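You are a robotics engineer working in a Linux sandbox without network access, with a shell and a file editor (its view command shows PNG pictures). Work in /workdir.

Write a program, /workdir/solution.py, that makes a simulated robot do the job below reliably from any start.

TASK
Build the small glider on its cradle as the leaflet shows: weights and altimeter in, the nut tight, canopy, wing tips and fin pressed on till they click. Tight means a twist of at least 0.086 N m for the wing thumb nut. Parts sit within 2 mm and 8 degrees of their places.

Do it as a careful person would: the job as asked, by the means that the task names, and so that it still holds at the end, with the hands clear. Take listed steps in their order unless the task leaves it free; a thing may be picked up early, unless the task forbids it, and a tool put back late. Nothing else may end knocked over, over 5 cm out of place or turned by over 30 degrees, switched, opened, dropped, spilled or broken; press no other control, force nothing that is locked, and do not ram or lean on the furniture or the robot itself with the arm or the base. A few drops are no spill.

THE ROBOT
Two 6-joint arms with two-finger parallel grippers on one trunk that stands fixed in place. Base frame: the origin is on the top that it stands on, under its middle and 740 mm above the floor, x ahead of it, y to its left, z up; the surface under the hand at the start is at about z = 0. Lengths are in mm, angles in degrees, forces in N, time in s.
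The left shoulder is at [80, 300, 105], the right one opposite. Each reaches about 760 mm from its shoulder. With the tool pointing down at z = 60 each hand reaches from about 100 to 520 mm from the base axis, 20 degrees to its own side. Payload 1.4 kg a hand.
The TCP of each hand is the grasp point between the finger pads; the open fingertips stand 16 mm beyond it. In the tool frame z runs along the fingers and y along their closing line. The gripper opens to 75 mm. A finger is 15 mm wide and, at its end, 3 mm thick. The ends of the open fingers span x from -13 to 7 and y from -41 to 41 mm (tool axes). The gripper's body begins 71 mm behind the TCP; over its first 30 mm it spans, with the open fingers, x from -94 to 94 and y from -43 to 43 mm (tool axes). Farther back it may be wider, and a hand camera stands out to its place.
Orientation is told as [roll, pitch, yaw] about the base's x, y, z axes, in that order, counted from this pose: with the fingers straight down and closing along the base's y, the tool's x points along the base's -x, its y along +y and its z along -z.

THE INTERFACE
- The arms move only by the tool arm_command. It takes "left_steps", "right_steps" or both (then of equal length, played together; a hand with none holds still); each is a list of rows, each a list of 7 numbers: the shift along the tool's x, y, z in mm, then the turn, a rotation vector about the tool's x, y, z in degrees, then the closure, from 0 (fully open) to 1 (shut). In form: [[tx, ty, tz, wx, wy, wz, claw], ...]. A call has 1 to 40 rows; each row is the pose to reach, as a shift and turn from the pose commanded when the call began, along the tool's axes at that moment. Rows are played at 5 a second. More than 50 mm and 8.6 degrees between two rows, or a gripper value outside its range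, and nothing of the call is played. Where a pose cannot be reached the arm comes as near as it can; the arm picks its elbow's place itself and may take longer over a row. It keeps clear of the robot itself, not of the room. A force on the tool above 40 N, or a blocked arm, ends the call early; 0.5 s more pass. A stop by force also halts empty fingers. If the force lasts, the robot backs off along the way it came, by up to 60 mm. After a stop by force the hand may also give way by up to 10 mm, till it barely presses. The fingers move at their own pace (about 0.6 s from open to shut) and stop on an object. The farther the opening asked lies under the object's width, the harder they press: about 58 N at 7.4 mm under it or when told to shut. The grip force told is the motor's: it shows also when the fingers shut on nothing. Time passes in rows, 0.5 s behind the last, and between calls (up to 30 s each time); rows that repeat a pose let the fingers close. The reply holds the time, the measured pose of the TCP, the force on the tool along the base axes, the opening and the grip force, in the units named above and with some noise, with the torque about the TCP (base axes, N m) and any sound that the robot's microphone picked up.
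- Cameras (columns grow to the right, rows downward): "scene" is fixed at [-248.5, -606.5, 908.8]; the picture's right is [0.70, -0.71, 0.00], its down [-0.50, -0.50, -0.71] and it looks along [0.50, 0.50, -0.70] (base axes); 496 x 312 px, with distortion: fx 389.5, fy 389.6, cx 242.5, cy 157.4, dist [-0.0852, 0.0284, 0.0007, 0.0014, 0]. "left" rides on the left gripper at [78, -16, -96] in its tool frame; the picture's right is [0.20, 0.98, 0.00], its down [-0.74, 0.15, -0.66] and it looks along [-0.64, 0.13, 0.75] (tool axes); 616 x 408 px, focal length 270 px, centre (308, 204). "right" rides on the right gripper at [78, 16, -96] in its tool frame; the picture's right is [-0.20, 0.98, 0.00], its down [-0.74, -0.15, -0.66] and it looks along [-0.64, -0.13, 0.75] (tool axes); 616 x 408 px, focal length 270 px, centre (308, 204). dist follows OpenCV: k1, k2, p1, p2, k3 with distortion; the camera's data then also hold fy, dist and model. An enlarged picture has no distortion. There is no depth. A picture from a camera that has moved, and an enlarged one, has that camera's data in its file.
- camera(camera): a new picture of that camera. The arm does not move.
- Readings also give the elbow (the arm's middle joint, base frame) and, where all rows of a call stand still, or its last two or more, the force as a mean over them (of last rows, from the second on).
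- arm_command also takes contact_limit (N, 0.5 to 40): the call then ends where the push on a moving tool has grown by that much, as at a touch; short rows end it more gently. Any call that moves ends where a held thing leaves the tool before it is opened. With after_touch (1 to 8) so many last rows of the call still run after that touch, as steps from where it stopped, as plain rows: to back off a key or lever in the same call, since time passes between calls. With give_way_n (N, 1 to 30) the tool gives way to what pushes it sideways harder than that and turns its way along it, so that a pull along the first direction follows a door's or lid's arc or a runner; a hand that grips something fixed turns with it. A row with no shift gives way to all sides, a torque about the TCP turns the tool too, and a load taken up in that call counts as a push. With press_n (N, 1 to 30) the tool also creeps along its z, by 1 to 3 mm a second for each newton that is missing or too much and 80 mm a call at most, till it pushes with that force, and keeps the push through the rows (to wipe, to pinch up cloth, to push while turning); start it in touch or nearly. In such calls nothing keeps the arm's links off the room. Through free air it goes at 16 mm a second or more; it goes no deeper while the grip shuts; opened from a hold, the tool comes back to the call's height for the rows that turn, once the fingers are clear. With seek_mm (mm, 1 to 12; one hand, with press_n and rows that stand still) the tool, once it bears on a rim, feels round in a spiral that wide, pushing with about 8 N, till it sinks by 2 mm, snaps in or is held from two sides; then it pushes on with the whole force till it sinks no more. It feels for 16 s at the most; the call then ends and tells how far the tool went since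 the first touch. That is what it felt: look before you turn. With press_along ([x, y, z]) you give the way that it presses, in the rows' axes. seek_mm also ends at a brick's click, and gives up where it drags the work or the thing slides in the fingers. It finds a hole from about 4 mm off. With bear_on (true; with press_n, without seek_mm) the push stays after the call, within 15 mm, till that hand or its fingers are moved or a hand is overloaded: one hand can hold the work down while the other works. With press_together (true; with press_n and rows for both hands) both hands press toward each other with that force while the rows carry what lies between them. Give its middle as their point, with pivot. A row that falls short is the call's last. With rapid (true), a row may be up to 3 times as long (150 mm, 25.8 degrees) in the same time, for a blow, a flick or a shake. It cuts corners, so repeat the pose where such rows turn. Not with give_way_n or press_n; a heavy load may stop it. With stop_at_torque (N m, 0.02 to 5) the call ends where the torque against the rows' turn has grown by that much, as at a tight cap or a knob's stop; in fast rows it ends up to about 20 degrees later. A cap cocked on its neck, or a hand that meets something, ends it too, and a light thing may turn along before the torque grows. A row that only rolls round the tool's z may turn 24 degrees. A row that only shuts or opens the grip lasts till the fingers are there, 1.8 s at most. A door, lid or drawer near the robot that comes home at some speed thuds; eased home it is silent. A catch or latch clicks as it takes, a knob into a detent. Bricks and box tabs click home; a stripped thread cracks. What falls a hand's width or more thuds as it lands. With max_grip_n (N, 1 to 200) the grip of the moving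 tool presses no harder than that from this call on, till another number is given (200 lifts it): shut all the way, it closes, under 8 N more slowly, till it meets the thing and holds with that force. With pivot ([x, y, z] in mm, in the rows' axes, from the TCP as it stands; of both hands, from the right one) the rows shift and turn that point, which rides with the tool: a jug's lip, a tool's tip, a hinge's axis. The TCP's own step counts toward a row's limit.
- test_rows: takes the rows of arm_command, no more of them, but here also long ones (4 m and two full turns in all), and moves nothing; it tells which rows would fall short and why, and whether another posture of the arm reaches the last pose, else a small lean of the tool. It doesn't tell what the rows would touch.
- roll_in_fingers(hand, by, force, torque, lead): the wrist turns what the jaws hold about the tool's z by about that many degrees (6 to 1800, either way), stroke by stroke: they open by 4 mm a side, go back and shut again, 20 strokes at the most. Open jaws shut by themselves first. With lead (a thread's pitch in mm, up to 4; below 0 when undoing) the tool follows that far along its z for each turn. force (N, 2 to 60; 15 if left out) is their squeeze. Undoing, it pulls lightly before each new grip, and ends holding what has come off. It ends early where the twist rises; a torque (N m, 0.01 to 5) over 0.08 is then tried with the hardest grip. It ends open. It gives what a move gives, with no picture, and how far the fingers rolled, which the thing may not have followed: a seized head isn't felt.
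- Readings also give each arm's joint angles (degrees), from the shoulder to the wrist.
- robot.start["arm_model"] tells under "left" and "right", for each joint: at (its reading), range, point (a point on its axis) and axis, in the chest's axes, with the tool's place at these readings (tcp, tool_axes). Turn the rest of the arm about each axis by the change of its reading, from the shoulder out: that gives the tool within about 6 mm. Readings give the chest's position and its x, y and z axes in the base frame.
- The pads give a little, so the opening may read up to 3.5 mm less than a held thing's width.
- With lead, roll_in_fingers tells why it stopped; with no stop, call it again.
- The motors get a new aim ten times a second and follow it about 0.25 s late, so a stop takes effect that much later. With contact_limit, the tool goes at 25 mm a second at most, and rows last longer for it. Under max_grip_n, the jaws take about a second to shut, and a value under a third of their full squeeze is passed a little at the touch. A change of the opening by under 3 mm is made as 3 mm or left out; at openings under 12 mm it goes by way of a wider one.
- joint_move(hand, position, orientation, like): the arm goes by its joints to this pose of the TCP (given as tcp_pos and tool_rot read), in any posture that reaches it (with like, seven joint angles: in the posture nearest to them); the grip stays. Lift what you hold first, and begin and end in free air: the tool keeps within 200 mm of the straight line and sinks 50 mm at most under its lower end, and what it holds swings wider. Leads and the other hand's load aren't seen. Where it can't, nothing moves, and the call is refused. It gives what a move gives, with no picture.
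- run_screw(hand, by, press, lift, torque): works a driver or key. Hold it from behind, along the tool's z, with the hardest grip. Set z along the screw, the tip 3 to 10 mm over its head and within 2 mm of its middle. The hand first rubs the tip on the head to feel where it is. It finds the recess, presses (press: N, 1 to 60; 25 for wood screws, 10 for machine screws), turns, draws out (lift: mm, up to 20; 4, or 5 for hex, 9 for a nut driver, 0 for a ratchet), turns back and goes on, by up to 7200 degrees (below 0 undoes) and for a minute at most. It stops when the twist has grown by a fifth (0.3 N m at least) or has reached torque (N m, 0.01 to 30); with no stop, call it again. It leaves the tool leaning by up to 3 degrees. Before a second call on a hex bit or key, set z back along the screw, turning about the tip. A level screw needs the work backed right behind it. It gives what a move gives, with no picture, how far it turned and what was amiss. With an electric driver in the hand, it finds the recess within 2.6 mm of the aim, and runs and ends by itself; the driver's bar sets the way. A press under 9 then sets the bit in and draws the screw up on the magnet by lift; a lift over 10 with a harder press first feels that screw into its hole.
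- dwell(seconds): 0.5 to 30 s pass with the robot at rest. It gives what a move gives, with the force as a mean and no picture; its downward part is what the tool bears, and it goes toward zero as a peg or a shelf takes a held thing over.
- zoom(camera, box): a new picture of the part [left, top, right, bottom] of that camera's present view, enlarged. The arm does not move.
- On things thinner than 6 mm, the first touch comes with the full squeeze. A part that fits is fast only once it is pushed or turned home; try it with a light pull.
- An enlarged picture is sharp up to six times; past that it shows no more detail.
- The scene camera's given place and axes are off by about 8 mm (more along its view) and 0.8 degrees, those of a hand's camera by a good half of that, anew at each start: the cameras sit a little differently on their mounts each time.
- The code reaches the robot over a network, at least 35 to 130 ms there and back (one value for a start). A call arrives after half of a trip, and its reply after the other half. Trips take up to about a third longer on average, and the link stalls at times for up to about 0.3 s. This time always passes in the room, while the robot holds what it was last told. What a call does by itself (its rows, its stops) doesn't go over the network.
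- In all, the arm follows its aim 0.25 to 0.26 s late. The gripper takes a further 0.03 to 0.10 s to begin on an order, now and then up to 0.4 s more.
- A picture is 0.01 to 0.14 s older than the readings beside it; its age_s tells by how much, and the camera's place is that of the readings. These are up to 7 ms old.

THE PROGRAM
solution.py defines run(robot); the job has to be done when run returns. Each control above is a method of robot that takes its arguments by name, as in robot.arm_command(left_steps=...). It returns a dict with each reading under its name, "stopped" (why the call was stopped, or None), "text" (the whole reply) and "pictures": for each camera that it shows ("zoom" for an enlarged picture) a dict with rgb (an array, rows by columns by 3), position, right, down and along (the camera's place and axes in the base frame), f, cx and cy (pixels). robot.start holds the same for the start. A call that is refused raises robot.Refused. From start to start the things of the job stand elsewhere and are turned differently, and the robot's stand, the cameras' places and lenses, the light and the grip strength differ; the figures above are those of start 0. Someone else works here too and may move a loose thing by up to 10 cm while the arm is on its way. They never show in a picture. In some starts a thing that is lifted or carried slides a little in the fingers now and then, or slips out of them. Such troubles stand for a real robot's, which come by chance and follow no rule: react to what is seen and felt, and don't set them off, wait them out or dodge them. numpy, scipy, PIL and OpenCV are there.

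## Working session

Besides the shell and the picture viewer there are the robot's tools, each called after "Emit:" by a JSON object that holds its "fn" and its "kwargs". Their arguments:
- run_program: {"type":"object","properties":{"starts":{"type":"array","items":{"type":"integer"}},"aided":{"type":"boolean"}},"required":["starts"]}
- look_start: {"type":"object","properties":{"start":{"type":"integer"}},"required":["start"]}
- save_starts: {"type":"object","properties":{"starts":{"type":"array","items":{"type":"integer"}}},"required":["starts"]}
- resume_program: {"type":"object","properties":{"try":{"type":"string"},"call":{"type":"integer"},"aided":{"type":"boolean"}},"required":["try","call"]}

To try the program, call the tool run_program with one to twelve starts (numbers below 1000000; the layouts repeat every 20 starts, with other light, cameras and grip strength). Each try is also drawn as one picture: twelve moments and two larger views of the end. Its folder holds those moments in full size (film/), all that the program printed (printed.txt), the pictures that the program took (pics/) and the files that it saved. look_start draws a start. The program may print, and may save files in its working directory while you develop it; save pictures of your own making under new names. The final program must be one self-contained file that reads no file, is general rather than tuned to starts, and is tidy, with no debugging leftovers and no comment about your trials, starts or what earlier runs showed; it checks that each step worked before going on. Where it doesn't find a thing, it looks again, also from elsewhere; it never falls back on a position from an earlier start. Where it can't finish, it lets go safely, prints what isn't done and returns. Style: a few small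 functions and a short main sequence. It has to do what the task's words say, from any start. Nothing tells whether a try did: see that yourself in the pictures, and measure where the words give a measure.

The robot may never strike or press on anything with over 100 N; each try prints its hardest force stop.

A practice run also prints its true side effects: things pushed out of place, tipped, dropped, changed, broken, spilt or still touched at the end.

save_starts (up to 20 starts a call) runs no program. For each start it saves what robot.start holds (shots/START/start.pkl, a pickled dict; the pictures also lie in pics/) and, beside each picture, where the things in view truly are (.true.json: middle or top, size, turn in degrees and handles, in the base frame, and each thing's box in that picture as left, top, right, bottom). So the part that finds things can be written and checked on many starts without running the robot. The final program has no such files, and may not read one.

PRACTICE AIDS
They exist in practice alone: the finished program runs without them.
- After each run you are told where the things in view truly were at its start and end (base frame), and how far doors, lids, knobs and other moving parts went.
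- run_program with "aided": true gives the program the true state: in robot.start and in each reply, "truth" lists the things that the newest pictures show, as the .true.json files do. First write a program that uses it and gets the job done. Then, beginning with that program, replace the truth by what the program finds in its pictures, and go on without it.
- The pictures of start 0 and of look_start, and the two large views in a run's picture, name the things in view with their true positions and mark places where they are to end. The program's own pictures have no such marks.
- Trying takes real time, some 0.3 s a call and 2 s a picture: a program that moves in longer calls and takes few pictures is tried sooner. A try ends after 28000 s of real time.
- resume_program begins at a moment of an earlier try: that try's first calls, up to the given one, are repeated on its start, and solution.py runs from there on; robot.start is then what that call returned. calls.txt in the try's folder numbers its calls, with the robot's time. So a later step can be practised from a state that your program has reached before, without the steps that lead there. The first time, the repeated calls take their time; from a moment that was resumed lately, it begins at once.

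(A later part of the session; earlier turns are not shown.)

```bash
cd /workdir && cat src/e_see.py src/f_plan.py
```

```text
# ------------------------------------------------------------------------------------------------------------ seeing

@dataclass
class View:
    arm: Arm
    pictures: list
    camera: np.ndarray
    hand: list  # the parts of the hands, which hide things


def grown(mask, pixels):
    return cv2.dilate(mask, np.ones((2 * pixels + 1,) * 2, np.uint8))


def alike(a, b):
    return a in (b, "printed") or (a in HUES and b in HUES and abs(HUES[a][0] - HUES[b][0]) < HUES[a][1] + HUES[b][1] + 2)


def overlap(evidence, silhouette):
    """How well a silhouette covers the pixels of the thing's colour, 1 at best."""
    area = silhouette.sum() + 1.0
    inside, around = evidence[silhouette > 0], evidence[grown(silhouette, int(area ** 0.5 / 5) + 1) > silhouette]
    return (inside.sum() - (around > 0).sum()) / max((inside != 0).sum(), 0.5 * area)


class Bench:
    """What is known of the things on the table, and how the hand cameras keep it up to date."""

    def __init__(self, robot):
        self.robot = robot
        self.sounds = []
        self.failures = []  # poses of the tool at which a grasp went wrong
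        self.arms = [Arm(robot, side, self.sounds) for side in ("left", "right")]
        self.fixtures, self.parts = make_kit()
        self.canopy, self.wing, self.nut = (self.parts[k] for k in (3, 4, 6))

    def other(self, arm):
        return self.arms[arm is self.arms[0]]

    def holder(self, thing):
        return next((arm for arm in self.arms if arm.held is thing), None)

    def known(self, *but):
        return [thing for thing in self.fixtures + self.parts if thing.pose is not None and thing not in but]

    def blockers(self, view, thing):
        return view.hand + [(other.shape, other.pose, 0.0) for other in self.known(thing)]

    def photo(self, arm):
        picture = Picture(self.robot.camera(camera=arm.side)["pictures"][arm.side], arm.grey)
        arm.grey = picture.grey
        return picture

    def zoom(self, arm, wide, camera, point, width):
        """An enlarged picture of so many mm round the point."""
        seen = inv(camera)[:3] @ np.r_[point, 1]
        half = wide.size / 2 * np.clip(width * wide.f / max(seen[2], 1) / wide.size[1], 1 / 6, 0.9)
        middle = np.clip(wide.project(seen), half, wide.size - half)
        box = np.r_[middle - half, middle + half].astype(int).tolist()
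        return Picture(self.robot.zoom(camera=arm.side, box=box)["pictures"]["zoom"], wide.grey)

    def look(self, arm, *details):
        """Takes a picture, and one more of each detail (point, width); corrects the arm's and the things' poses."""
        arm.take_in(self.robot.dwell(seconds=0.5))
        pictures = [self.photo(arm)]
        camera, covariance = arm.calibration.predict(arm.q, arm.mount)
        other = self.other(arm)
        beyond = other.fingers(other.tool, 2.5) if other.calibration else []
        hand = arm.fingers(arm.tool, 2.5) + beyond
        things = self.known(other.held)
        if arm.held:
            arm.square(arm.held, arm.anchor)
        doubt = np.sqrt(np.diag(covariance) @ spread(1, 3 ** 2) / 3)
        eye = hunt(pictures[0], camera, covariance, *self.landmarks(camera, arm)) if doubt > 5 else camera
        levels = [level for level in (5, 3) if level < 2 * doubt] + [1.6, 0.8]
        eye, posterior, places = fit(pictures, camera, covariance, things, hand, levels, eye, arm.held)
        pictures += [self.zoom(arm, pictures[0], eye, *detail) for detail in details]
        if details:
            eye, posterior, places = fit(pictures, camera, covariance, things, hand, (1.0, 0.5, 0.25), eye, arm.held, places)
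        view = View(arm, pictures, eye, arm.fingers(eye @ inv(arm.mount), 2.5) + beyond)
        if arm.held:
            k = things.index(arm.held)
            places[k] = self.after_slide(view, arm.held, places[k])
        shares = [agreement(pictures, eye, thing.shape, T, view.hand + [(t.shape, U, 0.0) for t, U in zip(things, places) if t is not thing])
                  for thing, T in zip(things, places)]
        view.shares = dict(zip(things, shares))
        share, count = np.array([s for thing, s in view.shares.items() if thing is not arm.held]).T
        view.trust = share @ count / (count.sum() + 10)
        if view.trust > 0.55:
            arm.calibration.correct(arm.q, arm.mount, eye, posterior)
        for thing, T, (share, count) in zip(things, places, shares):
            if share > 0.5 and count > 15 and thing is arm.held:
                arm.grip = arm.mount @ inv(eye) @ T
                thing.pose = arm.tool @ arm.grip
                if norm(step_between(arm.anchor, arm.grip) * spread(1, 0.5)) > 1.5:
                    arm.anchor = arm.grip
            elif share > 0.5 and count > 15 and view.trust > 0.55:
                thing.pose = T
        return view

    def after_slide(self, view, thing, T):
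        """The pose of a held thing that fits the view clearly better than T, if it has slid in the fingers."""
        blockers = self.blockers(view, thing)
        share = agreement(view.pictures, view.camera, thing.shape, T, blockers)[0]
        for start in (pose(), raised(pose(), -4)) if share < 0.7 else ():
            guess = Thing("guess", thing.shape, start @ T, SLID, heading=thing.heading)
            U = fit(view.pictures, view.camera, 1e-6 * np.eye(6), [guess], blockers, (3, 2, 1, 0.5), held=guess)[2][0]
            better, count = agreement(view.pictures, view.camera, thing.shape, U, blockers)
            note("slide?", round(share, 2), round(better, 2), count, step_between(T, U).round(1))
            if better > share + 0.15 and count > 30:
                return U
        return T

    def landmarks(self, camera, arm):
        """Points on the outlines of the brightly coloured things, and their colours."""
        points, colours = [], []
        for thing in self.known(arm.held):
            eye = (inv(thing.pose) @ camera)[:3, 3]
            s = thing.shape.outline(eye, 0.015)
            keep = s["rim"] & (s["colour"] >= COLOURS.index("red")) & (s["colour"] != COLOURS.index("tan"))
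            keep &= ~thing.shape.hides(eye, s["point"] + 1.5 * s["out"] + 60 * unit(s["point"] - eye), 0)
            points.append(apply(thing.pose, s["point"][keep]))
            colours.append(s["colour"][keep])
        return np.vstack(points), np.concatenate(colours)

    def calibrate_mount(self, arm):
        """Finds where the camera truly sits on the hand from the outlines of the open fingers."""
        pictures = [self.photo(arm), Picture(self.robot.start["pictures"][arm.side])]
        covariance = np.diag(spread(5, 0.4) ** 2)
        fingers = [Thing("finger", shape, pose(side * OPEN / 2 * Y), STILL) for side, shape in FINGERS.items()]
        points = np.vstack([visible_edges(pictures[0], arm.mount, t.shape, t.pose, [])["point"] for t in fingers])
        starts = [hunt(picture, arm.mount, covariance, points, np.full(len(points), COLOURS.index("dark"))) for picture in pictures]
        mounts = [fit(pictures, arm.mount, covariance, fingers, [], (1.5, 1, 0.5, 0.3, 0.3), start)[0] for start in starts]
        arm.mount = max(mounts, key=lambda mount: sum(agreement(pictures, mount, t.shape, t.pose, [])[0] for t in fingers))

    def evidence(self, view, picture, thing):
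        """For each pixel: 1 where it has the thing's colour, 0 where other things may hide it, -1 elsewhere."""
        hidden, confusing = np.zeros((2, *picture.size[::-1]), np.uint8)
        for shape, T, margin in self.blockers(view, thing):
            hidden |= picture.silhouette(shape.solids, inv(view.camera) @ T)
            confusing |= picture.silhouette([s for s in shape.solids if margin or alike(s.colour, thing.colour)], inv(view.camera) @ T)
        blur = int(picture.f / 250) + 1
        own = (picture.masks[COLOURS.index(thing.colour)] > 0.5) & (grown(confusing, blur + 1) == 0)
        own = cv2.morphologyEx(own.astype(np.uint8), cv2.MORPH_CLOSE, np.ones((blur + 1, blur + 1)))
        cv2.drawContours(own, cv2.findContours(own, cv2.RETR_EXTERNAL, cv2.CHAIN_APPROX_SIMPLE)[0], -1, 1, -1)
        return np.where(own, 1, np.where(grown(hidden, blur + 1), 0, -1)).astype(np.float32)

    def blobs(self, view, picture, evidence, thing):
        """The places of the patches that could be the thing, the likeliest first."""
        found = []
        size = np.sort(thing.shape.high - thing.shape.low)
        _, _, stats, middles = cv2.connectedComponentsWithStats((evidence > 0).astype(np.uint8))
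        for area, uv in zip(stats[1:, cv2.CC_STAT_AREA], middles[1:]):
            place = self.on_floor(view, picture, uv, size[0] / 2)
            depth = (place - view.camera[:3, 3]) @ view.camera[:3, 2]
            share = area * (depth / picture.f) ** 2 / (size[1] * size[2])
            if area > 15 and 40 < depth < 550 and 0.15 < share < 2.5 and -450 < place[0] < 330 and -500 < place[1] < 600:
                found.append((abs(np.log(share)), place))
        return [place for _, place in sorted(found, key=lambda entry: entry[0])]

    @staticmethod
    def on_floor(view, picture, uv, height):
        eye, ray = view.camera[:3, 3], view.camera[:3, :3] @ picture.ray(uv)
        place = eye + ray * (BOARD_TOP + height - eye[2]) / min(ray[2], -0.01)
        return eye + ray * (floor_height(place) + height - eye[2]) / min(ray[2], -0.01)

    def guesses(self, view, picture, evidence, thing, place):
        """The ways of lying near the place whose silhouettes fit best."""
        small = cv2.resize(evidence, None, fx=0.25, fy=0.25, interpolation=cv2.INTER_AREA)
        scored = []
        for rest in thing.rests:
            for yaw in thing.yaws(rest, 12):
                T = thing.lying(rest, place, yaw)
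                middle = apply(T, thing.shape.middle[None])[0]
                stencil = picture.silhouette(thing.shape.solids, inv(view.camera) @ T).astype(np.float32)
                stencil = cv2.resize(stencil, None, fx=0.25, fy=0.25, interpolation=cv2.INTER_AREA)
                reach = int(stencil.sum() ** 0.5 / 2) + 2
                scores = cv2.matchTemplate(np.pad(small, reach), stencil, cv2.TM_CCORR)
                _, best, _, where = cv2.minMaxLoc(scores)
                uv = picture.project(inv(view.camera)[:3] @ np.r_[middle, 1]) + 4 * (np.array(where) - reach)
                moved = self.on_floor(view, picture, uv, middle[2] - floor_height(middle))
                scored.append((best, id(rest), yaw // 90, thing.lying(rest, moved, yaw)))
        kinds = {(rest, quarter): T for _, rest, quarter, T in sorted(scored, key=lambda entry: entry[0])}
        return list(kinds.values())

    def find(self, view, thing):
        """Searches a fresh view for the thing, lying anywhere. Tells how sure the find is, from 0 to 1."""
        wide = view.pictures[0]
        blockers = self.blockers(view, thing)

        def cover(T, view, picture, evidence):
            return overlap(evidence, picture.silhouette(thing.shape.solids, inv(view.camera) @ T))

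        for place in self.blobs(view, wide, self.evidence(view, wide, thing), thing)[:3]:
            picture = self.zoom(view.arm, wide, view.camera, place, 1.3 * norm(thing.shape.high - thing.shape.low) + 15)
            sighting = view, picture, self.evidence(view, picture, thing)
            scored = []
            for T in sorted(self.guesses(*sighting, thing, place), key=lambda T: -cover(T, *sighting))[:4]:
                guess = Thing("guess", thing.shape, T, LYING * [3, 3, 1, 1, 1, 3])
                T = fit([picture], view.camera, 1e-6 * np.eye(6), [guess], blockers, (2, 1, 0.5))[2][0]
                share, count = agreement([picture], view.camera, thing.shape, T, blockers)
                shown = count / max(agreement([picture], view.camera, thing.shape, T, [])[1], 1)
                now = (cover(T, *sighting) + share) / 2
                before = max(cover(T, *thing.sighting), 0) if thing.sighting else 0
                scored.append((now + before / 2, now, shown, T))
            _, quality, shown, T = max(scored, key=lambda entry: entry[0])
            note("find", thing.name, [np.round(s[:3], 2).tolist() for s in scored], step_between(pose(), T).round(1), picture=(view, picture, thing, T))
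            if quality > 0.45:
                thing.pose, thing.slack, thing.sighting = T, LYING, sighting
                return min(quality, shown)
        return 0.0


# ---------------------------------------------------------------------------------------------------------- planning

FINGER_SKIN = {side: np.vstack([solid.skin(spacing) for solid, spacing in zip(finger_shape(side, BULKY).solids, (5, 11, 16))])
               for side in (1, -1)}
BODY_SKIN = np.vstack([solid.skin(spacing) for solid, spacing in zip(HAND_BODY.solids, (22, 36))])
CAMERA_SKIN = box((-15, 15), (-15, 15), (-28, 2), "dark").skin(14)
SPARE = 4.0  # between each open finger and the thing


def hand_points(arm, gap):
    """Points on the hand, and how far each should keep from things."""
    points = np.vstack([skin + side * gap / 2 * Y for side, skin in FINGER_SKIN.items()] + [BODY_SKIN, apply(arm.mount, CAMERA_SKIN)])
    return points, np.minimum(0.3 + 0.06 * (16 - points[:, 2]), 8)


def clearance(things, tools, points, margins, reach=12):
    """For each pose of the tool, how far its points stay beyond their margins from the floor and the things."""
    world = apply(tools, points)
    room = (world[..., 2] - floor_height(world) - margins).min(-1)
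    low, high = world.min(-2) - reach - 8, world.max(-2) + reach + 8
    for thing in things:
        corners = apply(thing.pose, thing.shape.corners)
        near = np.flatnonzero((room > -5) & (low < corners.max(0)).all(-1) & (high > corners.min(0)).all(-1))
        distance = thing.shape.distance(apply(inv(thing.pose) @ tools[near], points), reach + 8)
        room[near] = np.minimum(room[near], (distance - margins).min(-1) + thing.leeway)
    return np.minimum(room, reach)


def headroom(bench, arm, tool):
    """How far over a pose the tool has to be to have nothing between its fingers."""
    heights = np.array([30, 45, 60, 75])
    return heights[np.argmax(clearance(bench.known(arm.held), raised(tool, heights), *hand_points(arm, 0)) > 5)]


def grasp_options(bench, arm, thing, T, rise, grasps=None):
    """For each grasp, the cost of having it on the thing at the pose T, and the best such pose of the tool."""
    grasps = grasps or thing.grasps
    tools = T @ thing.twins @ np.array([grasp.tool for grasp in grasps])[:, None]
    room = np.minimum(arm.room(tools), arm.room(raised(tools, rise)))
    cost = np.where((room > 3) & (tools[..., 2, 2] < -0.5), np.maximum(12 - room, 0) / 5 + 2 * (1 + tools[..., 2, 2]), np.inf)
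    cost += 6 * tools[..., 2, 1] ** 2
    for failure in bench.failures:
        cost += 3 * np.maximum(1 - norm(step_between(tools, failure) * spread(1, 0.5), axis=-1) / 20, 0) ** 0.5
    widths = np.array([round(grasp.width / 3) * 3 for grasp in grasps])
    for width in np.unique(widths):
        chosen = np.isfinite(cost) & (widths == width)[:, None]
        free = np.min([clearance(bench.known(thing), raised(tools[chosen], h), *hand_points(arm, width + 5), 5) for h in (0, 22, 45)], 0)
        cost[chosen] += np.where(free > -4, (5 - free) / 4 - 2 * np.minimum(free - 1, 0), np.inf)
    return cost.min(1), tools[np.arange(len(grasps)), cost.argmin(1)]


def relay_places(bench, thing):
    """Poses on free patches of the board, in reach of both arms, where the thing can be put down and taken anew."""
    things = bench.known(thing) + [Thing("wing to come", bench.wing.shape, bench.wing.goal)]
    spots = np.array(list(itertools.product(range(-170, 100, 15), range(-240, 250, 15), [0])))
    far = np.max([norm(spots - arm.stand, axis=1) for arm in bench.arms], 0)
    overhead = np.min([t.shape.distance(apply(inv(t.pose), spots + 70 * Z), 70) for t in things], 0)
    merit = overhead - 0.25 * np.maximum(far - 400, 0) - 0.02 * far
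    spots, merit = spots[np.argsort(-merit)[:90]], -np.sort(-merit)[:90]
    places = []
    for rest in thing.rests:
        for yaw in thing.yaws(rest, 20):
            tries = pose(spots) @ thing.lying(rest, np.zeros(3), yaw)
            skin = apply(tries, thing.shape.skin(16))
            skin = np.concatenate([skin + height * Z for height in (0, 30, 60, 90)], 1)
            free = np.min([t.shape.distance(apply(inv(t.pose), skin), 35).min(1) for t in things], 0)
            if free.max() > 8:
                places.append(tries[np.argmax(np.where(free > 8, merit + 2 * free, -999))])
    return places


def plan_carry(bench, thing, to_seat):
    """The arm, the grasp and the tool's pose to take the thing with, and where to put it down (None: on its seat)."""
    def options(T, rise):
        costs, tools = zip(*[grasp_options(bench, arm, thing, T, rise) for arm in bench.arms])
        return np.concatenate(costs), np.concatenate(tools)

    own = np.array([grasp.cost for grasp in thing.grasps] * 2)
    first, tools = options(thing.pose, 30)
    rise = thing.entry - thing.drop + 18
    seating = np.min([options(raised(thing.tilted(tilt), thing.drop), rise)[0] + tilt / 4 for tilt in thing.tilts], 0)
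    places = [None] if to_seat and (first + own + seating).min() < 6 else [None, *relay_places(bench, thing)]
    costs = np.array([seating] + [options(T, 30)[0] for T in places[1:]])
    to_go = np.r_[0, np.full(len(places) - 1, np.inf)]
    for _ in range(3):
        onward = (to_go[:, None] + costs).min(0) + own
        to_go = np.minimum(to_go, (costs + onward).min(1) + 4)
    total = to_go[:, None] + costs + own + first
    total[0] += 0 if to_seat else np.inf
    place, k = np.unravel_index(total.argmin(), total.shape)
    if np.isinf(total[place, k]):
        raise Setback("there is no way to grasp it")
    note("plan", thing.name, total.min().round(1), first[k].round(1), own[k].round(1), costs[place, k].round(1), seating.min().round(1), place)
    return bench.arms[k // len(thing.grasps)], thing.grasps[k % len(thing.grasps)], tools[k], places[place]


def lifted(arm, q, height):
    """Joint angles that hold the tool so much higher: straight up where the arm reaches, else by the shoulder."""
    up = inverse(raised(forward(q), height))
    return up if joint_room(up) > 2 else q - np.eye(6)[1] * np.degrees(height / norm(forward(q)[:2, 3]))


def travel(bench, arm, goal, opening=None):
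    """Goes to the joint angles by the lowest arch that keeps the hand and its load clear."""
    points, margins = hand_points(arm, max(arm.gap, opening or 0))
    if arm.held:
        load = apply(arm.grip, arm.held.shape.skin(9))
        points, margins = np.r_[points, load], np.r_[margins, 0.03 * norm(load, axis=1)]
    arches = []
    for up, down in sorted(itertools.product((0, 25, 50, 80, 120, 170), repeat=2), key=sum):
        way = [arm.aim, lifted(arm, arm.aim, up), lifted(arm, goal, down), goal]
        path = arm.route(*way[1:], pace=0.3)
        tools = arm.calibration.tool(path)
        from_ends = np.minimum(*[norm(step_between(tools, end) * spread(1, 2), axis=1) for end in tools[[0, -1]]])
        room = clearance(bench.known(arm.held), tools, points, margins, 16) - np.minimum(from_ends / 3, 16)
        if room[-1] < -6:
            raise Setback("there is no room for the hand")
        lack = -np.minimum(room, 0) - np.minimum(arm.room(tools), 0)
        arches.append((norm(lack) if joint_room(path).min() > -1 else 999, way))
        if arches[-1][0] < 1:
            break
    lack, way = min(arches, key=lambda arch: round(arch[0]))
    note("travel", arm.side, len(arches), round(lack, 1))
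    arm.play([*arm.route(*way[1:], pace=0.7 if arm.held else 1.0), goal, goal, goal], opening)
    arm.haven = goal


def viewpoint(bench, arm, point, distance, bearing=None, but=None):
    """Joint angles from which the camera sees the point beside the fingers, if it can be along the bearing."""
    yaws, leans = np.reshape(np.meshgrid(np.arange(0, 360, 15), np.arange(-45, 31, 15)), (2, -1))
    tools = turned(Z, yaws) @ turned(Y, leans + 180)
    rays = tools[:, :3, :3] @ unit(np.array([-0.3, 0.08 * arm.sign, 0.95]))
    eyes = point - distance * rays
    tools[:, :3, 3] = eyes - tools[:, :3, :3] @ arm.mount[:3, 3]
    q = arm.joints(tools)
    usable = (arm.room(tools) > 5) & (clearance(bench.known(arm.held), tools, *hand_points(arm, OPEN), 25) > 20)
    cost = np.where(usable, abs(q[:, 5]) / 90 + 3 * abs(rays[:, 2] + 0.8), np.inf)
    if bearing is not None:
        cost += 4 * (1 - rays[:, :2] @ bearing[:2])
    for thing in bench.known(but):
        cost += 5 * thing.shape.hides(inv(thing.pose)[:3] @ np.r_[point, 1], apply(inv(thing.pose), eyes), 4)
    return cost.min(), q[cost.argmin()]
```

```bash
cd /workdir && cat src/g_move.py src/i_main.py src/z_dev.py
```

```text
# ------------------------------------------------------------------------------------------------------ fine motions

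def pushing(arm, q, point):
    """By how much the aim has to lead the joints for each N that a point of the tool is to push down with."""
    lifts = apply(arm.calibration.tool(q[..., None, :] + 0.01 * np.eye(6)), point[None])[..., 0, 2]
    lifts = lifts - apply(arm.calibration.tool(q), point[None])[..., 2]
    return -np.degrees(lifts / 0.01) / STIFFNESS


def glide(arm, tools, force=0.0, **options):
    """Takes the tool through the poses, leading each joint by its friction, and pushes down meanwhile."""
    path = arm.joints(tools)
    path = path + arm.lead + FRICTION * np.tanh(np.gradient(path, axis=0) / 0.08) + force * pushing(arm, path, 16 * Z)
    arm.play(path, **options)


def shaken(path, first, last):
    """The path with a dying tremble on it, and a rest at its end."""
    tremble = np.linspace(first, last, len(path)) * (-1) ** np.arange(len(path))
    return [*(path + np.outer(tremble, SHAKE)), path[-1]]


def dipped(arm, q, height):
    """The joint angles after the shoulder alone has moved the tool down by so much."""
    return q + np.eye(6)[1] * np.degrees(height / (norm(forward(q)[:2, 3]) - SHOULDER))


def straight(q):
    """How far the shoulder alone can lower the tool before that takes it noticeably sideways."""
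    x, y, z = forward(q)[:3, 3]
    return max(2.2 * np.hypot(x, y) / (abs(z) + 1), 6)


def miss(arm, target, point):
    """By what step a frame that rides with the tool would miss its place, if the shoulder alone lowered it there."""
    q = arm.q
    for _ in range(3):
        step = step_between(arm.calibration.tool(q) @ point, target @ point)
        q = dipped(arm, q, -step[2])
    return step


def hover(arm, target, height, tolerance, point=np.eye(4)):
    """Brings the tool to rest so high over the target that the shoulder alone can take it the rest of the way.

    Tells whether it was there already.
    """
    goal, arm.lead[1] = dipped(arm, arm.joints(target), -height), 0
    for attempt in range(6):
        above = arm.tool[2, 3] - target[2, 3] - height
        error = miss(arm, target, point)
        note("   hover", attempt, error.round(2), "above %.1f" % above, "lead", arm.lead.round(2))
        if norm(error[:2]) < tolerance and norm(error[3:]) < 2.5 * tolerance + 0.5 and abs(above) < 4:
            return attempt == 0
        if attempt and arm.force[2] > 12:
            raise Setback("the hand meets something")
        rows = int(np.clip(abs(above) / 2.5, 8, 16))
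        share = np.minimum(np.arange(1, rows + 1) / (rows if above > 6 else 2), 1)
        arm.play(shaken(arm.aim + np.outer(share, goal + arm.lead - arm.aim), 1.3, 0.3))
        astray = abs(arm.tool[2, 3] - target[2, 3] - height) > 3
        arm.lead = np.clip(arm.lead + 0.4 * (goal - arm.q) * [1, astray, 1, 1, 1, 1], -2, 2)
    if norm(miss(arm, target, point)[:2]) > 8:
        raise Setback("the hand does not get there")
    return False


def height_over(arm, target, point):
    return (arm.tool @ point)[2, 3] - (target @ point)[2, 3]


def dip(arm, target, force, point=np.eye(4)):
    """Lowers the hovering tool to the target by the shoulder alone, so that friction keeps the other joints in place.

    Tells how far it stays above.
    """
    for gain in (1, 0.8, 0.8, 1, 1):
        above = height_over(arm, target, point)
        note("   dip above %.1f" % above, step_between(arm.tool @ point, target @ point).round(1), arm.force, (arm.aim - arm.q).round(2))
        if above < 1 or arm.force[2] > force:
            break
        start = np.r_[arm.aim[0], max(arm.aim[1], arm.q[1] + 0.5), arm.aim[2:]]
        end = dipped(arm, start, max(gain * above, 2))
        arm.play([*np.linspace(start, end, int(above / 2.5) + 2), end])
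    arm.lead[1] = 0.3
    return height_over(arm, target, point)


def sink(arm, target, force, point=np.eye(4)):
    """Lowers the trembling tool straight to the target, or till it bears the force. Tells how far it stays above."""
    push, before = 0.0, np.inf
    for _ in range(14):
        above = height_over(arm, target, point)
        note("   sink above %.1f push %.1f" % (above, push), step_between(arm.tool @ point, target @ point).round(1), arm.force, (arm.aim - arm.q).round(2))
        if above < 0.8 or (push and arm.force[2] > force) or push > force + 3:
            break
        push = push + 2.5 if before - above < 1.5 else max(push - 1, 0)
        step = min(above, 3 if push else 7)
        end = arm.joints(raised(target, above - step)) + arm.lead + push * pushing(arm, arm.q, point[:3, 3])
        arm.play(shaken(np.linspace(arm.aim, end, 7)[1:], 1.2, 0.5))
        before = above
    return above


def press(arm, point, least, most):
    """Pushes straight down with a point of the tool, harder and harder, till it clicks."""
    start, give = arm.q + arm.lead, pushing(arm, arm.q, point)
    for force in range(least, most + 1, 3):
        if arm.clicked:
            break
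        end = start + force * give
        arm.play([*np.linspace(arm.aim, end, 4)[1:], end])
        note("   press", force, arm.force, apply(arm.tool, point[None])[0].round(2))


def relax(arm):
    """Takes most of the force off the tool where it stands."""
    arm.lead[1] = 0
    arm.play(arm.route(arm.q + arm.lead, pace=0.4))


def rise(arm, height, opening=None):
    """Lifts the tool straight up from where it stands."""
    start = arm.q + arm.lead
    path = [lifted(arm, start, h) for h in np.linspace(0, 1, 9)[1:] ** 1.5 * (height + 5)]
    arm.play(shaken(np.array(path), 0.6, 0.3), opening)


def grip(arm, opening, force=200):
    arm.play([arm.aim] * (5 if force == 200 else 6), opening, max_grip_n=force)




# ----------------------------------------------------------------------------------------------------------- the job

def mount(bench, arm):
    """Sets the held part on its seat and lets go."""
    thing = arm.held
    insert(bench, arm)
    let_go(bench, arm, SEATED)
    thing.pose, thing.placed = raised(thing.goal, thing.proud), True
    if thing.overhangs:
        withdraw(bench, bench.other(arm))
    if not seen(bench.look(arm, detail(thing)), thing) and not arm.clicked:
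        locate(bench, thing)


def finish(bench, thing):
    """Checks that a placed part sits on its seat, and makes it fast."""
    off = step_between(raised(thing.goal, thing.proud), thing.pose)
    note('seated', off, bench.arms[0].clicked)
    if not (thing.button and bench.arms[0].clicked):
        if norm(off[:2]) > 3 or off[2] > (7 if thing.button else 4):
            thing.placed = False
            raise Setback("it does not sit in its place")
        if thing.button:
            push_home(bench, thing)
        elif thing is bench.nut:
            tighten(bench, thing)
    thing.pose, thing.slack, thing.done = thing.goal, MOUNTED, True


def recover(bench, thing):
    """Frees the hands after a setback, and finds out where the part is now."""
    for arm in bench.arms:
        if arm.held and (arm.clicked or not arm.holds(arm.width)):
            thing.pose, thing.slack, thing.placed, arm.held = arm.tool @ arm.grip, SEATED, arm.clicked, None
        if arm.tool[2, 3] < 150:
            withdraw(bench, arm)
    for arm in sorted(bench.arms, key=lambda arm: arm.held is not None):
        if not arm.held:
            park(bench, arm)
        with suppress(bench.robot.Refused):
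            arm.jump(arm.aim)
        arm.lead = np.zeros(6)
    if not bench.holder(thing):
        locate(bench, thing)
    elif bench.holder(thing).relay is not None:
        choose_relay(bench, bench.holder(thing))


def advance(bench, thing, to_seat):
    """Takes the next step with a part."""
    arm = bench.holder(thing)
    if thing.placed:
        finish(bench, thing)
    elif not arm:
        pick(bench, thing, to_seat)
    elif arm.relay is None:
        mount(bench, arm)
    else:
        put_down(bench, arm)


def pursue(bench, thing, reached, to_seat=True):
    """Works on a part till the aim is reached, and takes the work up again after setbacks."""
    upset, setbacks = False, 0
    for step in range(30):
        if reached():
            return
        try:
            if upset:
                recover(bench, thing)
            upset = False
            advance(bench, thing, to_seat)
            checkpoint(bench, 'p%d_%d%s' % (bench.parts.index(thing), step, '' if to_seat else 'x'))
        except (Setback, bench.robot.Refused) as trouble:
            print(f"{thing.name}: {trouble}")
            note("SETBACK", thing.name, trouble)
            upset, setbacks = True, setbacks + 1
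            if setbacks > 5:
                break
    raise Impasse(f"giving up on the {thing.name}")


def clear_of_wing(bench, thing):
    """Whether a loose thing can still be grasped once the wing is on."""
    above = apply(inv(bench.wing.goal), thing.middle[None] + 60 * Z)
    return not bench.holder(thing) and bench.wing.shape.distance(above, 60)[0] > 40


def leave(bench):
    """Puts down what is still held, and takes the hands away."""
    for arm in bench.arms:
        try:
            if arm.held:
                withdraw(bench, arm)
                choose_relay(bench, arm)
                put_down(bench, arm)
            park(bench, arm)
        except (Setback, bench.robot.Refused) as trouble:
            print(f"{arm.side} hand: {trouble}")


def run(robot):
    bench = Bench(robot)
    try:
        get_ready(bench)
        for thing in bench.parts:
            if thing is bench.wing:
                pursue(bench, bench.nut, lambda: clear_of_wing(bench, bench.nut), to_seat=False)
            pursue(bench, thing, lambda: thing.done)
    except (Impasse, Setback, robot.Refused) as trouble:
        print(trouble)
    leave(bench)
    missing = [thing.name for thing in bench.parts if not thing.done]
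    print("Not done: " + ", ".join(missing) if missing else "The glider is built.")


# DEV
import os, pickle, time
np.set_printoptions(linewidth=200, suppress=True, precision=2)
DEV = dict(n=0, dir='dbg', quiet=False, robot=None)
def overlay(picture, camera, items, hand=()):
    im = (255 * (picture.rgb / 255.) ** 0.75).astype(np.uint8)
    items = list(items) + [(a, b) for a, b, _ in hand]
    for i, (sh, T) in enumerate(items):
        for u in visible_edges(picture, camera, sh, T, [(a, b, 0) for j, (a, b) in enumerate(items) if j != i], 4)['uv']:
            x, y = np.rint(u).astype(int); im[y, x] = (255, 0, 255)
    return im[::-1, ::-1]
def save(ims, tag):
    os.makedirs(DEV['dir'], exist_ok=True); DEV['n'] += 1
    cv2.imwrite('%s/%03d.jpg' % (DEV['dir'], DEV['n']), np.hstack(ims)[..., ::-1], [cv2.IMWRITE_JPEG_QUALITY, 93]); return '#%d' % DEV['n']
def note(*a, picture=None):
    if picture:
        view, pic, thing, T = picture; a += (save([overlay(pic, view.camera, [(thing.shape, T)])], 'find'),)
    if not DEV['quiet']: print('[%d]' % getattr(DEV['robot'], 'count', 0), *a, flush=True, file=DEV.get('log'))
_look = Bench.look
def look(self, arm, *details):
    before = arm.tool; grip = arm.grip
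    v = _look(self, arm, *details)
    tag = save([overlay(p, v.camera, [(t.shape, t.pose) for t in self.known()], v.hand) for p in v.pictures], 'look')
    note(' look', tag, arm.side[0], 'trust %.2f' % v.trust, step_between(before, arm.tool).round(1), ' '.join('%s:%.2f/%d' % (t.name[:5], s, n) for t, (s, n) in v.shares.items() if n > 15 and (s < 0.7 or t is arm.held)),
         ('grip ' + str(step_between(grip, arm.grip).round(1))) if arm.held else '')
    return v
Bench.look = look
class Recorder:
    def __init__(s, robot):
        s.robot, s.start, s.Refused, s.count = robot, robot.start, robot.Refused, 0
        s.file = open('rec.pkl', 'wb'); pickle.dump(robot.start, s.file)
    def __getattr__(s, name):
        def call(**kw):
            r = getattr(s.robot, name)(**kw); s.count += 1
            small = dict(r, pictures={k: dict(p, rgb=cv2.imencode('.jpg', p['rgb'], [cv2.IMWRITE_JPEG_QUALITY, 92])[1]) for k, p in (r.get('pictures') or {}).items() if name in ('camera', 'zoom')})
            pickle.dump((name, kw, small), s.file); s.file.flush()
            extra = {k: v for k, v in r.items() if not k.startswith(('left', 'right', 'chest')) and k not in ('text', 'clock', 'pictures', 'truth', 'moving', 'stops so far') and v}
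            if extra or 'out of reach' in r['text']: note('REPLY', name, extra, [l for l in r['text'].split('\n') if not l.startswith(('left', 'right', 'chest', 'clock'))])
            return r
        return call
_run = run
def run(robot):
    global Bench, get_ready, clear_of_wing
    DEV['robot'] = robot = Recorder(robot); t = time.time(); DEV['log'] = open('log.txt', 'w')
    spec = open('/workdir/resume.txt').read().split()
    if spec:
        bench = resume(robot, *spec[:2]); original = Bench
        class Maker:
            def __call__(s, robot): globals()['Bench'] = original; return bench
        Bench, get_ready = Maker(), lambda bench: None
        if bench.wing.placed or bench.holder(bench.wing): clear_of_wing = lambda *a: True
        exec(' '.join(spec[2:]), globals(), dict(bench=bench))
    try: _run(robot)
    finally: print('real %.0f s, cpu %.0f s' % (time.time() - t, time.process_time()))

def checkpoint(bench, name):
    robots = [bench.robot]; bench.robot = None
    for a in bench.arms: a.robot = None; a.reply = None
    kept = [t.sighting for t in bench.parts]
    for t in bench.parts: t.sighting = None
    pickle.dump((bench, DEV['robot'].count, DEV['n']), open('cp_%s.pkl' % name, 'wb'))
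    for t, k in zip(bench.parts, kept): t.sighting = k
    bench.robot = robots[0]
    for a in bench.arms: a.robot = robots[0]
    note('CHECKPOINT', name)
def restore(robot, path):
    bench, count, n = pickle.load(open(path, 'rb')); bench.robot = robot; robot.count = count; DEV['n'] = n
    for a in bench.arms:
        a.robot = robot
        if 'left_tcp_pos' in robot.start:
            q = a.q; a.take_in(robot.start); assert norm(q - a.q) < 1.5, 'wrong moment'
    return bench
def refresh(bench):
    fixtures, parts = make_kit()
    for old, new in zip(bench.fixtures[:3] + bench.parts, fixtures + parts):
        for k, v in vars(new).items():
            if k not in ('pose', 'slack', 'carrier', 'sighting', 'done', 'placed', 'heading') or k not in vars(old): setattr(old, k, v)
    bench.canopy, bench.wing, bench.nut = (bench.parts[k] for k in (3, 4, 6))
    if not hasattr(bench, 'failures'): bench.failures = []
    for a in bench.arms: a.haven = getattr(a, 'haven', a.q)
    return bench
def resume(robot, run, name):
    import glob
    return refresh(restore(robot, glob.glob('/workdir/runs/%s*/cp_%s.pkl' % (run, name))[0]))
if os.path.exists('/workdir/exp.py'): exec(open('/workdir/exp.py').read())
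```

```bash
cd /workdir && cat src/h_skills.py; cat ov.py lg.py g.py; ls runs | tail -5
```

```text
# ------------------------------------------------------------------------------------------------------------ skills

def park(bench, arm):
    q = np.array([arm.sign * 15, -15, 100, 80, 90, 0.0])
    if norm(arm.aim - q) > 1:
        travel(bench, arm, q, None if arm.held else OPEN)


def alone(bench, arm):
    """Clears the other arm out of this one's way."""
    park(bench, bench.other(arm))


def visit(bench, point, distance, bearings=(None,), but=None, details=()):
    """Looks at the point with the hand that sees it best, if it can be along one of the bearings."""
    options = [(*viewpoint(bench, arm, point, distance, bearing, but), arm) for arm in bench.arms for bearing in bearings if not arm.held]
    cost, q, arm = min(options, key=lambda option: option[0] + np.nan_to_num(norm(option[1] - option[2].q)) / 200)
    if np.isinf(cost):
        return None
    alone(bench, arm)
    travel(bench, arm, q, OPEN)
    return bench.look(arm, *details)


def get_ready(bench):
    """Finds the cameras' places on the hands, the board's place before the robot, and the loose parts."""
    for arm in bench.arms:
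        arm.play(arm.route(lifted(arm, arm.q, 60)))
        for bearing in (-35, -50, -20, -5):
            arm.calibration = Calibration(np.r_[arm.base[:3, 3] - [390, -70, 0], 0, 0, 0], [45, 65, 3, 0.7, 0.7, 2])
            arm.jump(np.array([arm.sign * bearing, -8, 88, 82, 90, 0.0]))
            if bearing == -35:
                bench.calibrate_mount(arm)
            if bench.look(arm).trust > 0.55:
                break
        else:
            raise Impasse("the board is not to be seen")
        park(bench, arm)
    middle = np.mean([arm.stand - arm.base[:3, 3] for arm in bench.arms], 0)
    bench.fixtures.append(Thing("camera mast", mast_shape(), pose(middle), STILL))
    checkpoint(bench, 'ready')
    survey(bench, [thing for thing in bench.parts if thing.pose is None])
    checkpoint(bench, 'survey')


def inspect(bench, thing):
    """Takes a close look at a loose thing from its side, to be sure how it lies. Forgets it if it is not there."""
    place, side = thing.middle, thing.pose[:3, 1]
    bearings = [[None], [side, -side]][len(thing.twins) == 1], [X, Y], [-Y, -X], [Y], [-Y]
    for choices in bearings:
        view = visit(bench, place, 210, choices, thing)
        thing.pose = None
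        if view and view.trust > 0.55 and bench.find(view, thing) > 0.7:
            return True
    thing.pose = thing.sighting = None
    return False


def survey(bench, wanted, *hints):
    """Searches the table for loose things, first round the hints."""
    points = [*hints, (-150, 80), (-150, 280), (-150, -120), (40, -100), (20, -330), (60, 100), (-280, 0), (-170, -330), (-300, 200),
              (-300, -200), (200, -250), (200, -60), (-60, 420)]
    for distance, bearings in ((290, [None]), (220, [Y, -Y])):
        for point in points:
            view = visit(bench, np.r_[point, BOARD_TOP], distance, bearings)
            spotted = [thing for thing in wanted if view and view.trust > 0.55 and bench.find(view, thing)]
            wanted = [thing for thing in wanted if not (thing in spotted and inspect(bench, thing))]
            if not wanted:
                return
    raise Impasse(f"the {wanted[0].name} is not to be found")


def locate(bench, thing):
    """Makes sure by a close look where the thing is, and searches for it if it is gone."""
    if thing.pose is not None:
        view = visit(bench, thing.middle, 210, but=thing, details=[detail(thing)])
        if view and seen(view, thing):
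            return
    hints = [] if thing.pose is None else [thing.middle[:2]]
    thing.pose, thing.sighting, thing.placed = None, None, False
    survey(bench, [thing], *hints)


def detail(thing, T=None):
    """The part of a thing that is worth an enlarged picture."""
    T = thing.pose if T is None else T
    size = min(norm(thing.shape.high - thing.shape.low), 70)
    return apply(T, np.array([[0, 0, thing.shape.middle[2] * 0.7]]))[0], size + 15


def seen(view, thing):
    share, count = view.shares.get(thing, (0, 0))
    return share > 0.5 and count > 15


def widest(bench, arm, thing, tool, width):
    """The opening that leaves the fingers most room between the thing and its neighbours."""
    openings = np.minimum(width + 2 * np.array([2.5, 4, 6, 9]), OPEN)
    points = [hand_points(arm, opening) for opening in openings]
    rooms = [clearance(bench.known(thing), tool[None], p, m - 3 * (p[:, 2] > 8))[0] for p, m in points]
    return openings[np.argmax(np.minimum(rooms, (openings - width) / 2) + openings / 50)]


def pick(bench, thing, to_seat):
    arm, grasp, tool, relay = plan_carry(bench, thing, to_seat)
    hold = inv(thing.pose) @ tool
    bench.failures.append(tool)
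    opening = widest(bench, arm, thing, tool, grasp.width)
    top = headroom(bench, arm, tool)
    alone(bench, arm)
    travel(bench, arm, lifted(arm, arm.joints(tool), top + 10), opening)
    last = min(straight(arm.joints(tool)), 14)
    for height, tolerance in ((top - 10 - last, 2.0), (-thing.deeper, 1.0)):
        if not seen(bench.look(arm, detail(thing)), thing):
            raise Setback("it is not where it was")
        hover(arm, raised(thing.pose @ hold, height), last, tolerance)
    if not -3.5 < dip(arm, raised(thing.pose @ hold, -thing.deeper), 7) < 2 + thing.deeper:
        raise Setback("the fingers met something")
    grip(arm, 0)
    note("gap", arm.gap, grasp.width)
    if not arm.holds(grasp.width):
        raise Setback("the fingers did not close on it")
    arm.ideal, thing.slack = inv(hold), GRIPPED
    arm.square(thing, inv(arm.tool) @ thing.pose, centred=True)
    view = bench.look(arm, detail(thing))
    arm.anchor = arm.grip = arm.mount @ inv(view.camera) @ thing.pose
    note("grip", step_between(inv(hold), arm.grip), seen(view, thing), (inv(arm.grip) - hold)[2, 3].round(1))
    if abs((inv(arm.grip) - hold)[2, 3] + thing.deeper) > 3:
        thing.slack = LYING
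        raise Setback("it is gripped at the wrong height")
    arm.held, arm.width, arm.origin, arm.relay, thing.slack = thing, grasp.width, thing.pose, relay, HELD
    bench.failures.pop()
    bench.sounds.clear()
    rise(arm, 30)


def let_go(bench, arm, slack):
    thing = arm.held
    relax(arm)
    thing.pose, thing.slack, arm.held = arm.tool @ arm.grip, slack, None
    grip(arm, widest(bench, arm, thing, arm.tool, arm.width))
    rise(arm, headroom(bench, arm, arm.tool))


def withdraw(bench, arm):
    try:
        relax(arm)
        if not arm.held and arm.gap > 0.4:
            grip(arm, min(arm.gap + 2 * SPARE, OPEN))
        rise(arm, headroom(bench, arm, arm.tool))
    except Setback:
        arm.play([arm.haven] * 3)


def best_twin(bench, arm, T, rise):
    """The cost of having the held thing at the pose T or one that looks the same, and the tool's pose for it."""
    cost, tools = grasp_options(bench, arm, arm.held, T, rise, [Grasp(inv(arm.grip), arm.width, 0)])
    return cost[0], tools[0]


def put_down(bench, arm):
    thing, place = arm.held, arm.relay
    hold = inv(place) @ raised(best_twin(bench, arm, raised(place, 3), 25)[1], -3)
    bench.failures.append(place @ hold)
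    alone(bench, arm)
    travel(bench, arm, lifted(arm, arm.joints(place @ hold), 30))
    bench.look(arm)
    hover(arm, place @ hold, min(straight(arm.q), 10), 2.0)
    if dip(arm, raised(place @ hold, -1.5), 5) > 8:
        raise Setback("it does not get down")
    bench.failures.pop()
    let_go(bench, arm, LYING * 1.5)
    thing.pose = nudged(thing.pose, step_between(thing.pose, place @ hold @ arm.grip) * [0, 0, 1, 1, 1, 0])
    thing.sighting = None
    if not seen(bench.look(arm, detail(thing)), thing):
        raise Setback("it did not stay where it was put down")


def second_opinion(bench, arm, own_view):
    """Lets the other hand's camera tell how far the held thing is from this hand's, which sees that poorly."""
    thing, helper = arm.held, bench.other(arm)
    x, y, _ = thing.middle - helper.stand
    if np.hypot(x, y) < 325:
        return
    if not thing.overhangs:
        outward = pose(helper.stand * [1, 1, 0]) @ turned(Z, np.degrees(np.arctan2(y, x)))
        travel(bench, helper, helper.joints(outward @ pose((np.clip(np.hypot(x, y) - 250, 130, 330), 0, 210), 150 * Y)), OPEN)
    view = bench.look(helper, ((thing.middle + thing.goal[:3, 3]) / 2, 100))
    ray, shifts = unit(thing.middle - own_view.camera[:3, 3]), np.arange(-6, 6.1, 0.4)
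    own, shares = ([agreement(v.pictures[1:], v.camera, thing.shape, pose(s * ray) @ thing.pose, bench.blockers(v, thing))[0] for s in shifts]
                   for v in (own_view, view))
    scores = np.add(own, shares) - (shifts / 15) ** 2
    best = (scores > scores.max() - 0.08) & (abs(shifts - shifts[scores.argmax()]) < 2)
    note("second opinion", shifts[best].mean().round(1), best.sum(), np.round([own[scores.argmax()], max(own), shares[scores.argmax()], np.median(shares)], 2), picture=(view, view.pictures[1], thing, pose(shifts[best].mean() * ray) @ thing.pose))
    if view.trust > 0.55 and shares[scores.argmax()] > max(0.6, np.median(shares) + 0.2):
        arm.anchor = arm.grip = inv(arm.tool) @ pose(shifts[best].mean() * ray) @ thing.pose
    if not thing.overhangs:
        park(bench, helper)


def choose_relay(bench, arm):
    """Decides where the held thing is to be put down; where it came from, if the hand has room there."""
    places = [arm.origin, *relay_places(bench, arm.held)]
    costs = [best_twin(bench, arm, raised(place, 3), 25)[0] - 4 * (place is arm.origin) for place in places]
    arm.relay = places[np.argmin(costs)]


def insert(bench, arm):
    """Lowers the held thing into its hole or onto its pins, and presses it if it has to click."""
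    thing, spare = arm.held, arm.held.drop + 2
    options = [(*best_twin(bench, arm, raised(thing.tilted(tilt), spare), thing.entry - spare + 12), tilt) for tilt in thing.tilts]
    cost, tool, _ = min(options, key=lambda option: option[0] + option[2] / 4)
    note("seat", [(round(o[0], 1), o[2]) for o in options])
    if cost > 12:
        choose_relay(bench, arm)
        raise Setback("it cannot be placed as it is held")
    twin = inv(raised(thing.goal, spare)) @ tool @ arm.grip

    def target(shift, height):
        return pose(shift + height * Z) @ thing.goal @ twin @ inv(arm.grip)

    def point():
        return arm.grip @ inv(twin)

    def look():
        return bench.look(arm, (raised(thing.goal, thing.entry)[:3, 3], detail(thing)[1] + 10))

    alone(bench, arm)
    travel(bench, arm, lifted(arm, arm.joints(target(0, thing.entry)), 22))
    if thing.overhangs:
        steady(bench, bench.other(arm))
    for attempt, offset in enumerate([0 * X, 0 * X, Y, -Y, X, -X]):
        if attempt == 1:
            second_opinion(bench, arm, look())
        for tolerance in (1.0, 0.6, 0.7, 0.8):
            look()
            if hover(arm, target(offset + thing.aside * X, thing.entry), 7, tolerance, point()):
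                break
        dip(arm, target(offset + thing.aside * X, thing.entry - 3), 6, point())
        sink(arm, target(offset, thing.drop + bool(thing.button)), 7, point())
        look()
        off = step_between(thing.goal, arm.tool @ point())
        note("insert", off.round(2))
        checkpoint(bench, 'in%d' % bench.parts.index(thing))
        centred = norm(off[:2]) < 3.5
        if centred and thing.button and off[2] < 6:
            press(arm, point()[:3, 3], 6, 21)
        if arm.clicked or (centred and off[2] < thing.drop + 3.3):
            return
        relax(arm)
        rise(arm, thing.entry - off[2] + 14)
    choose_relay(bench, arm)
    raise Setback("it does not go in")


def fingertip_pose(arm, spot, least_lean):
    """The most upright pose that has the fingertips on the spot, leaning away from the arm's base; and its merit."""
    x, y, _ = spot - arm.stand
    leans = np.arange(least_lean, 55, 5)
    tools = pose(spot) @ turned(Z, np.degrees(np.arctan2(y, x))) @ turned(Y, 180 - leans) @ pose((-5, 0, -16))
    merits = np.minimum(arm.room(raised(tools, 25)), 10) - leans / 50
    return tools[merits.argmax()], merits.max()


def come_down(bench, arm, tool):
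    """Lowers the shut fingers from close above till they bear."""
    hover(arm, tool, 8, 1.5)
    dip(arm, tool, 7)


def steady(bench, arm):
    """Bears down on the wing, so that the nose stays down while the tail is pressed."""
    tool = fingertip_pose(arm, apply(bench.wing.pose, np.array([[-10, 75 * arm.sign, 7.45]]))[0], 30)[0]
    travel(bench, arm, lifted(arm, arm.joints(tool), 25), 0)
    bench.look(arm)
    come_down(bench, arm, tool)
    press(arm, FINGERTIP, 12, 12)


def push_home(bench, thing):
    """Presses a part that sits loosely on its seat with the shut fingers."""
    def button():
        return apply(thing.pose, np.array([thing.button]))[0]

    arm = max(bench.arms, key=lambda arm: fingertip_pose(arm, button(), 10)[1])
    alone(bench, arm)
    travel(bench, arm, lifted(arm, arm.joints(fingertip_pose(arm, button(), 10)[0]), 25), 0)
    if thing.overhangs:
        steady(bench, bench.other(arm))
    bench.look(arm, detail(thing))
    come_down(bench, arm, fingertip_pose(arm, button(), 10)[0])
    press(arm, FINGERTIP, 9, 33)
    withdraw(bench, arm)
    if thing.overhangs:
        withdraw(bench, bench.other(arm))
    bench.look(arm, detail(thing))
    if not arm.clicked:
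        thing.placed = False
        raise Setback("it does not click")


def best_stroke(bench, nut):
    """The arm that can turn the nut farthest in one go, and the tool's poses on that way in the nut's frame."""
    yaws, options = np.arange(360, -360, -7.5), []
    for arm, lean in itertools.product(bench.arms, range(-30, 31, 5)):
        tools = turned(Z, yaws) @ pose(5 * Z, 180 * Y) @ turned(Y, lean) @ pose((0.6, 0, -16))
        usable = arm.room(nut.goal @ tools) > 6
        usable &= clearance(bench.known(nut), nut.goal @ tools, *hand_points(arm, 40)) > 1
        ends = np.flatnonzero(~np.r_[False, usable, False])
        k = np.diff(ends).argmax()
        options.append((np.diff(ends)[k] - (lean / 10) ** 2, arm, tools[ends[k]:ends[k + 1] - 1]))
    return max(options, key=lambda option: option[0])[1:]


def twist(arm):
    """The torque against tightening in N m, friction included: the mean of the reading and of the last joint's lag."""
    return (arm.reply[arm.side + "_moment"][2] + (arm.aim - arm.q)[5] * STIFFNESS[5] / 1000) / 2


def tighten(bench, nut):
    """Screws the nut down stroke by stroke, in short steps once it is near its seat, till it resists firmly."""
    arm, stroke = best_stroke(bench, nut)
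    note('stroke', arm.side, len(stroke), arm.joints(nut.goal @ stroke[[0, -1]]).round(0))
    axis, idle = pose(nut.goal[:3, 3] * [1, 1, 0]), [0.075]
    alone(bench, arm)
    travel(bench, arm, lifted(arm, arm.joints(raised(axis, nut.pose[2, 3]) @ stroke[0]), 25), 40)
    bench.look(arm)
    hover(arm, raised(axis, nut.pose[2, 3]) @ stroke[0], 12, 2)
    for _ in range(int(4000 / 7.5 / len(stroke))):
        if not seen(bench.look(arm, detail(nut)), nut):
            raise Setback("it has left the bolt")
        level = nut.pose[2, 3] - nut.goal[2, 3]
        note('level', level, step_between(nut.goal, nut.pose), step_between(axis, nut.goal))
        hover(arm, raised(axis, nut.pose[2, 3]) @ stroke[0], 0, 1.6)
        grip(arm, 0, 35)
        tools = raised(axis, (arm.tool @ inv(stroke[0]))[2, 3]) @ stroke
        for piece in np.array_split(tools[1:], 1 if level > 2.2 else (len(tools) - 1) // 3):
            glide(arm, piece, 5)
            tight = twist(arm) > np.median(idle) + 0.14
            note('turned', round(twist(arm), 3), arm.gap, arm.force, arm.reply[arm.side + '_moment'], (arm.aim - arm.q).round(2), step_between(piece[-1], arm.tool).round(1))
            if tight:
                break
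            idle.append(twist(arm))
        glide(arm, piece[[-1, -1]])
        grip(arm, 40)
        if tight and level < 2.5:
            return rise(arm, 30)
        glide(arm, raised(axis, nut.pose[2, 3] + 1) @ stroke[::-1])
    raise Setback("it does not get tight")
# ov.py RUNPREFIX : one-line overview per try
import sys,glob,re
for d in sorted(glob.glob('/workdir/runs/%s*'%sys.argv[1])):
    print(d.split('/')[-1]); out=[]
    for l in open(d+'/log.txt'):
        m=re.match(r'\[(\d+)\] (plan|insert|SETBACK|REPLY|CHECKPOINT survey)(.*)',l)
        if not m: continue
        t=m[3].split()
        if m[2]=='plan': out.append('\n  %s %s c%s>%s'%(m[1],t[0][:5],t[-6],t[-1]))
        elif m[2]=='insert': out.append('in(%s)'%','.join('%.1f'%float(v) for v in m[3].strip(' []').split()[:3]))
        elif m[2]=='SETBACK': out.append('!![%s]%s'%(m[1],m[3]))
        elif m[2]=='REPLY': out.append('<%s>'%(' '.join(re.findall(r"'(?:heard|stopped)': '([^']*)'",l)) or 'short')[:40])
    print(' '.join(out)[:2500])
# lg.py RUN [regex to keep] [from call] [to call]
import sys,glob,re
d=sorted(glob.glob('/workdir/runs/%s*'%sys.argv[1]))[-1]
pat=sys.argv[2] if len(sys.argv)>2 and sys.argv[2] else r'^\[\d+\] \S'
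lo=int(sys.argv[3]) if len(sys.argv)>3 else 0; hi=int(sys.argv[4]) if len(sys.argv)>4 else 10**9
out=[]
for l in open(d+'/log.txt'):
    m=re.match(r'\[(\d+)\]',l)
    if m and not re.search(r"REPLY \w+ {'stops so far",l) and lo<=int(m[1])<=hi and re.search(pat,l) and all(w not in l or w in pat for w in ('travel','find ')): out.append(re.sub(r' +',' ',l.rstrip()).replace('[ ','[')[:150])
print('\n'.join(out[:50])+('\n... %d more'%(len(out)-50) if len(out)>50 else ''))
# g.py RUN n1 n2 ... : stack dbg pictures into pics/a.png
import sys,glob,cv2,numpy as np
d=sorted(glob.glob('/workdir/runs/%s*'%sys.argv[1]))[-1]
ims=[cv2.imread('%s/dbg/%03d.jpg'%(d,int(n))) for n in sys.argv[2:]]
tiles=[im[:,k:k+616] for im in ims for k in range(0,im.shape[1],616)]
while len(tiles)%2: tiles.append(tiles[0]*0)
tiles=[cv2.resize(t,(616,408)) for t in tiles]
cv2.imwrite('/workdir/pics/a.png',np.vstack([np.hstack(tiles[k:k+2]) for k in range(0,len(tiles),2)]))
040_start25
041_start22
041_start26
041_start45
041_start53
```

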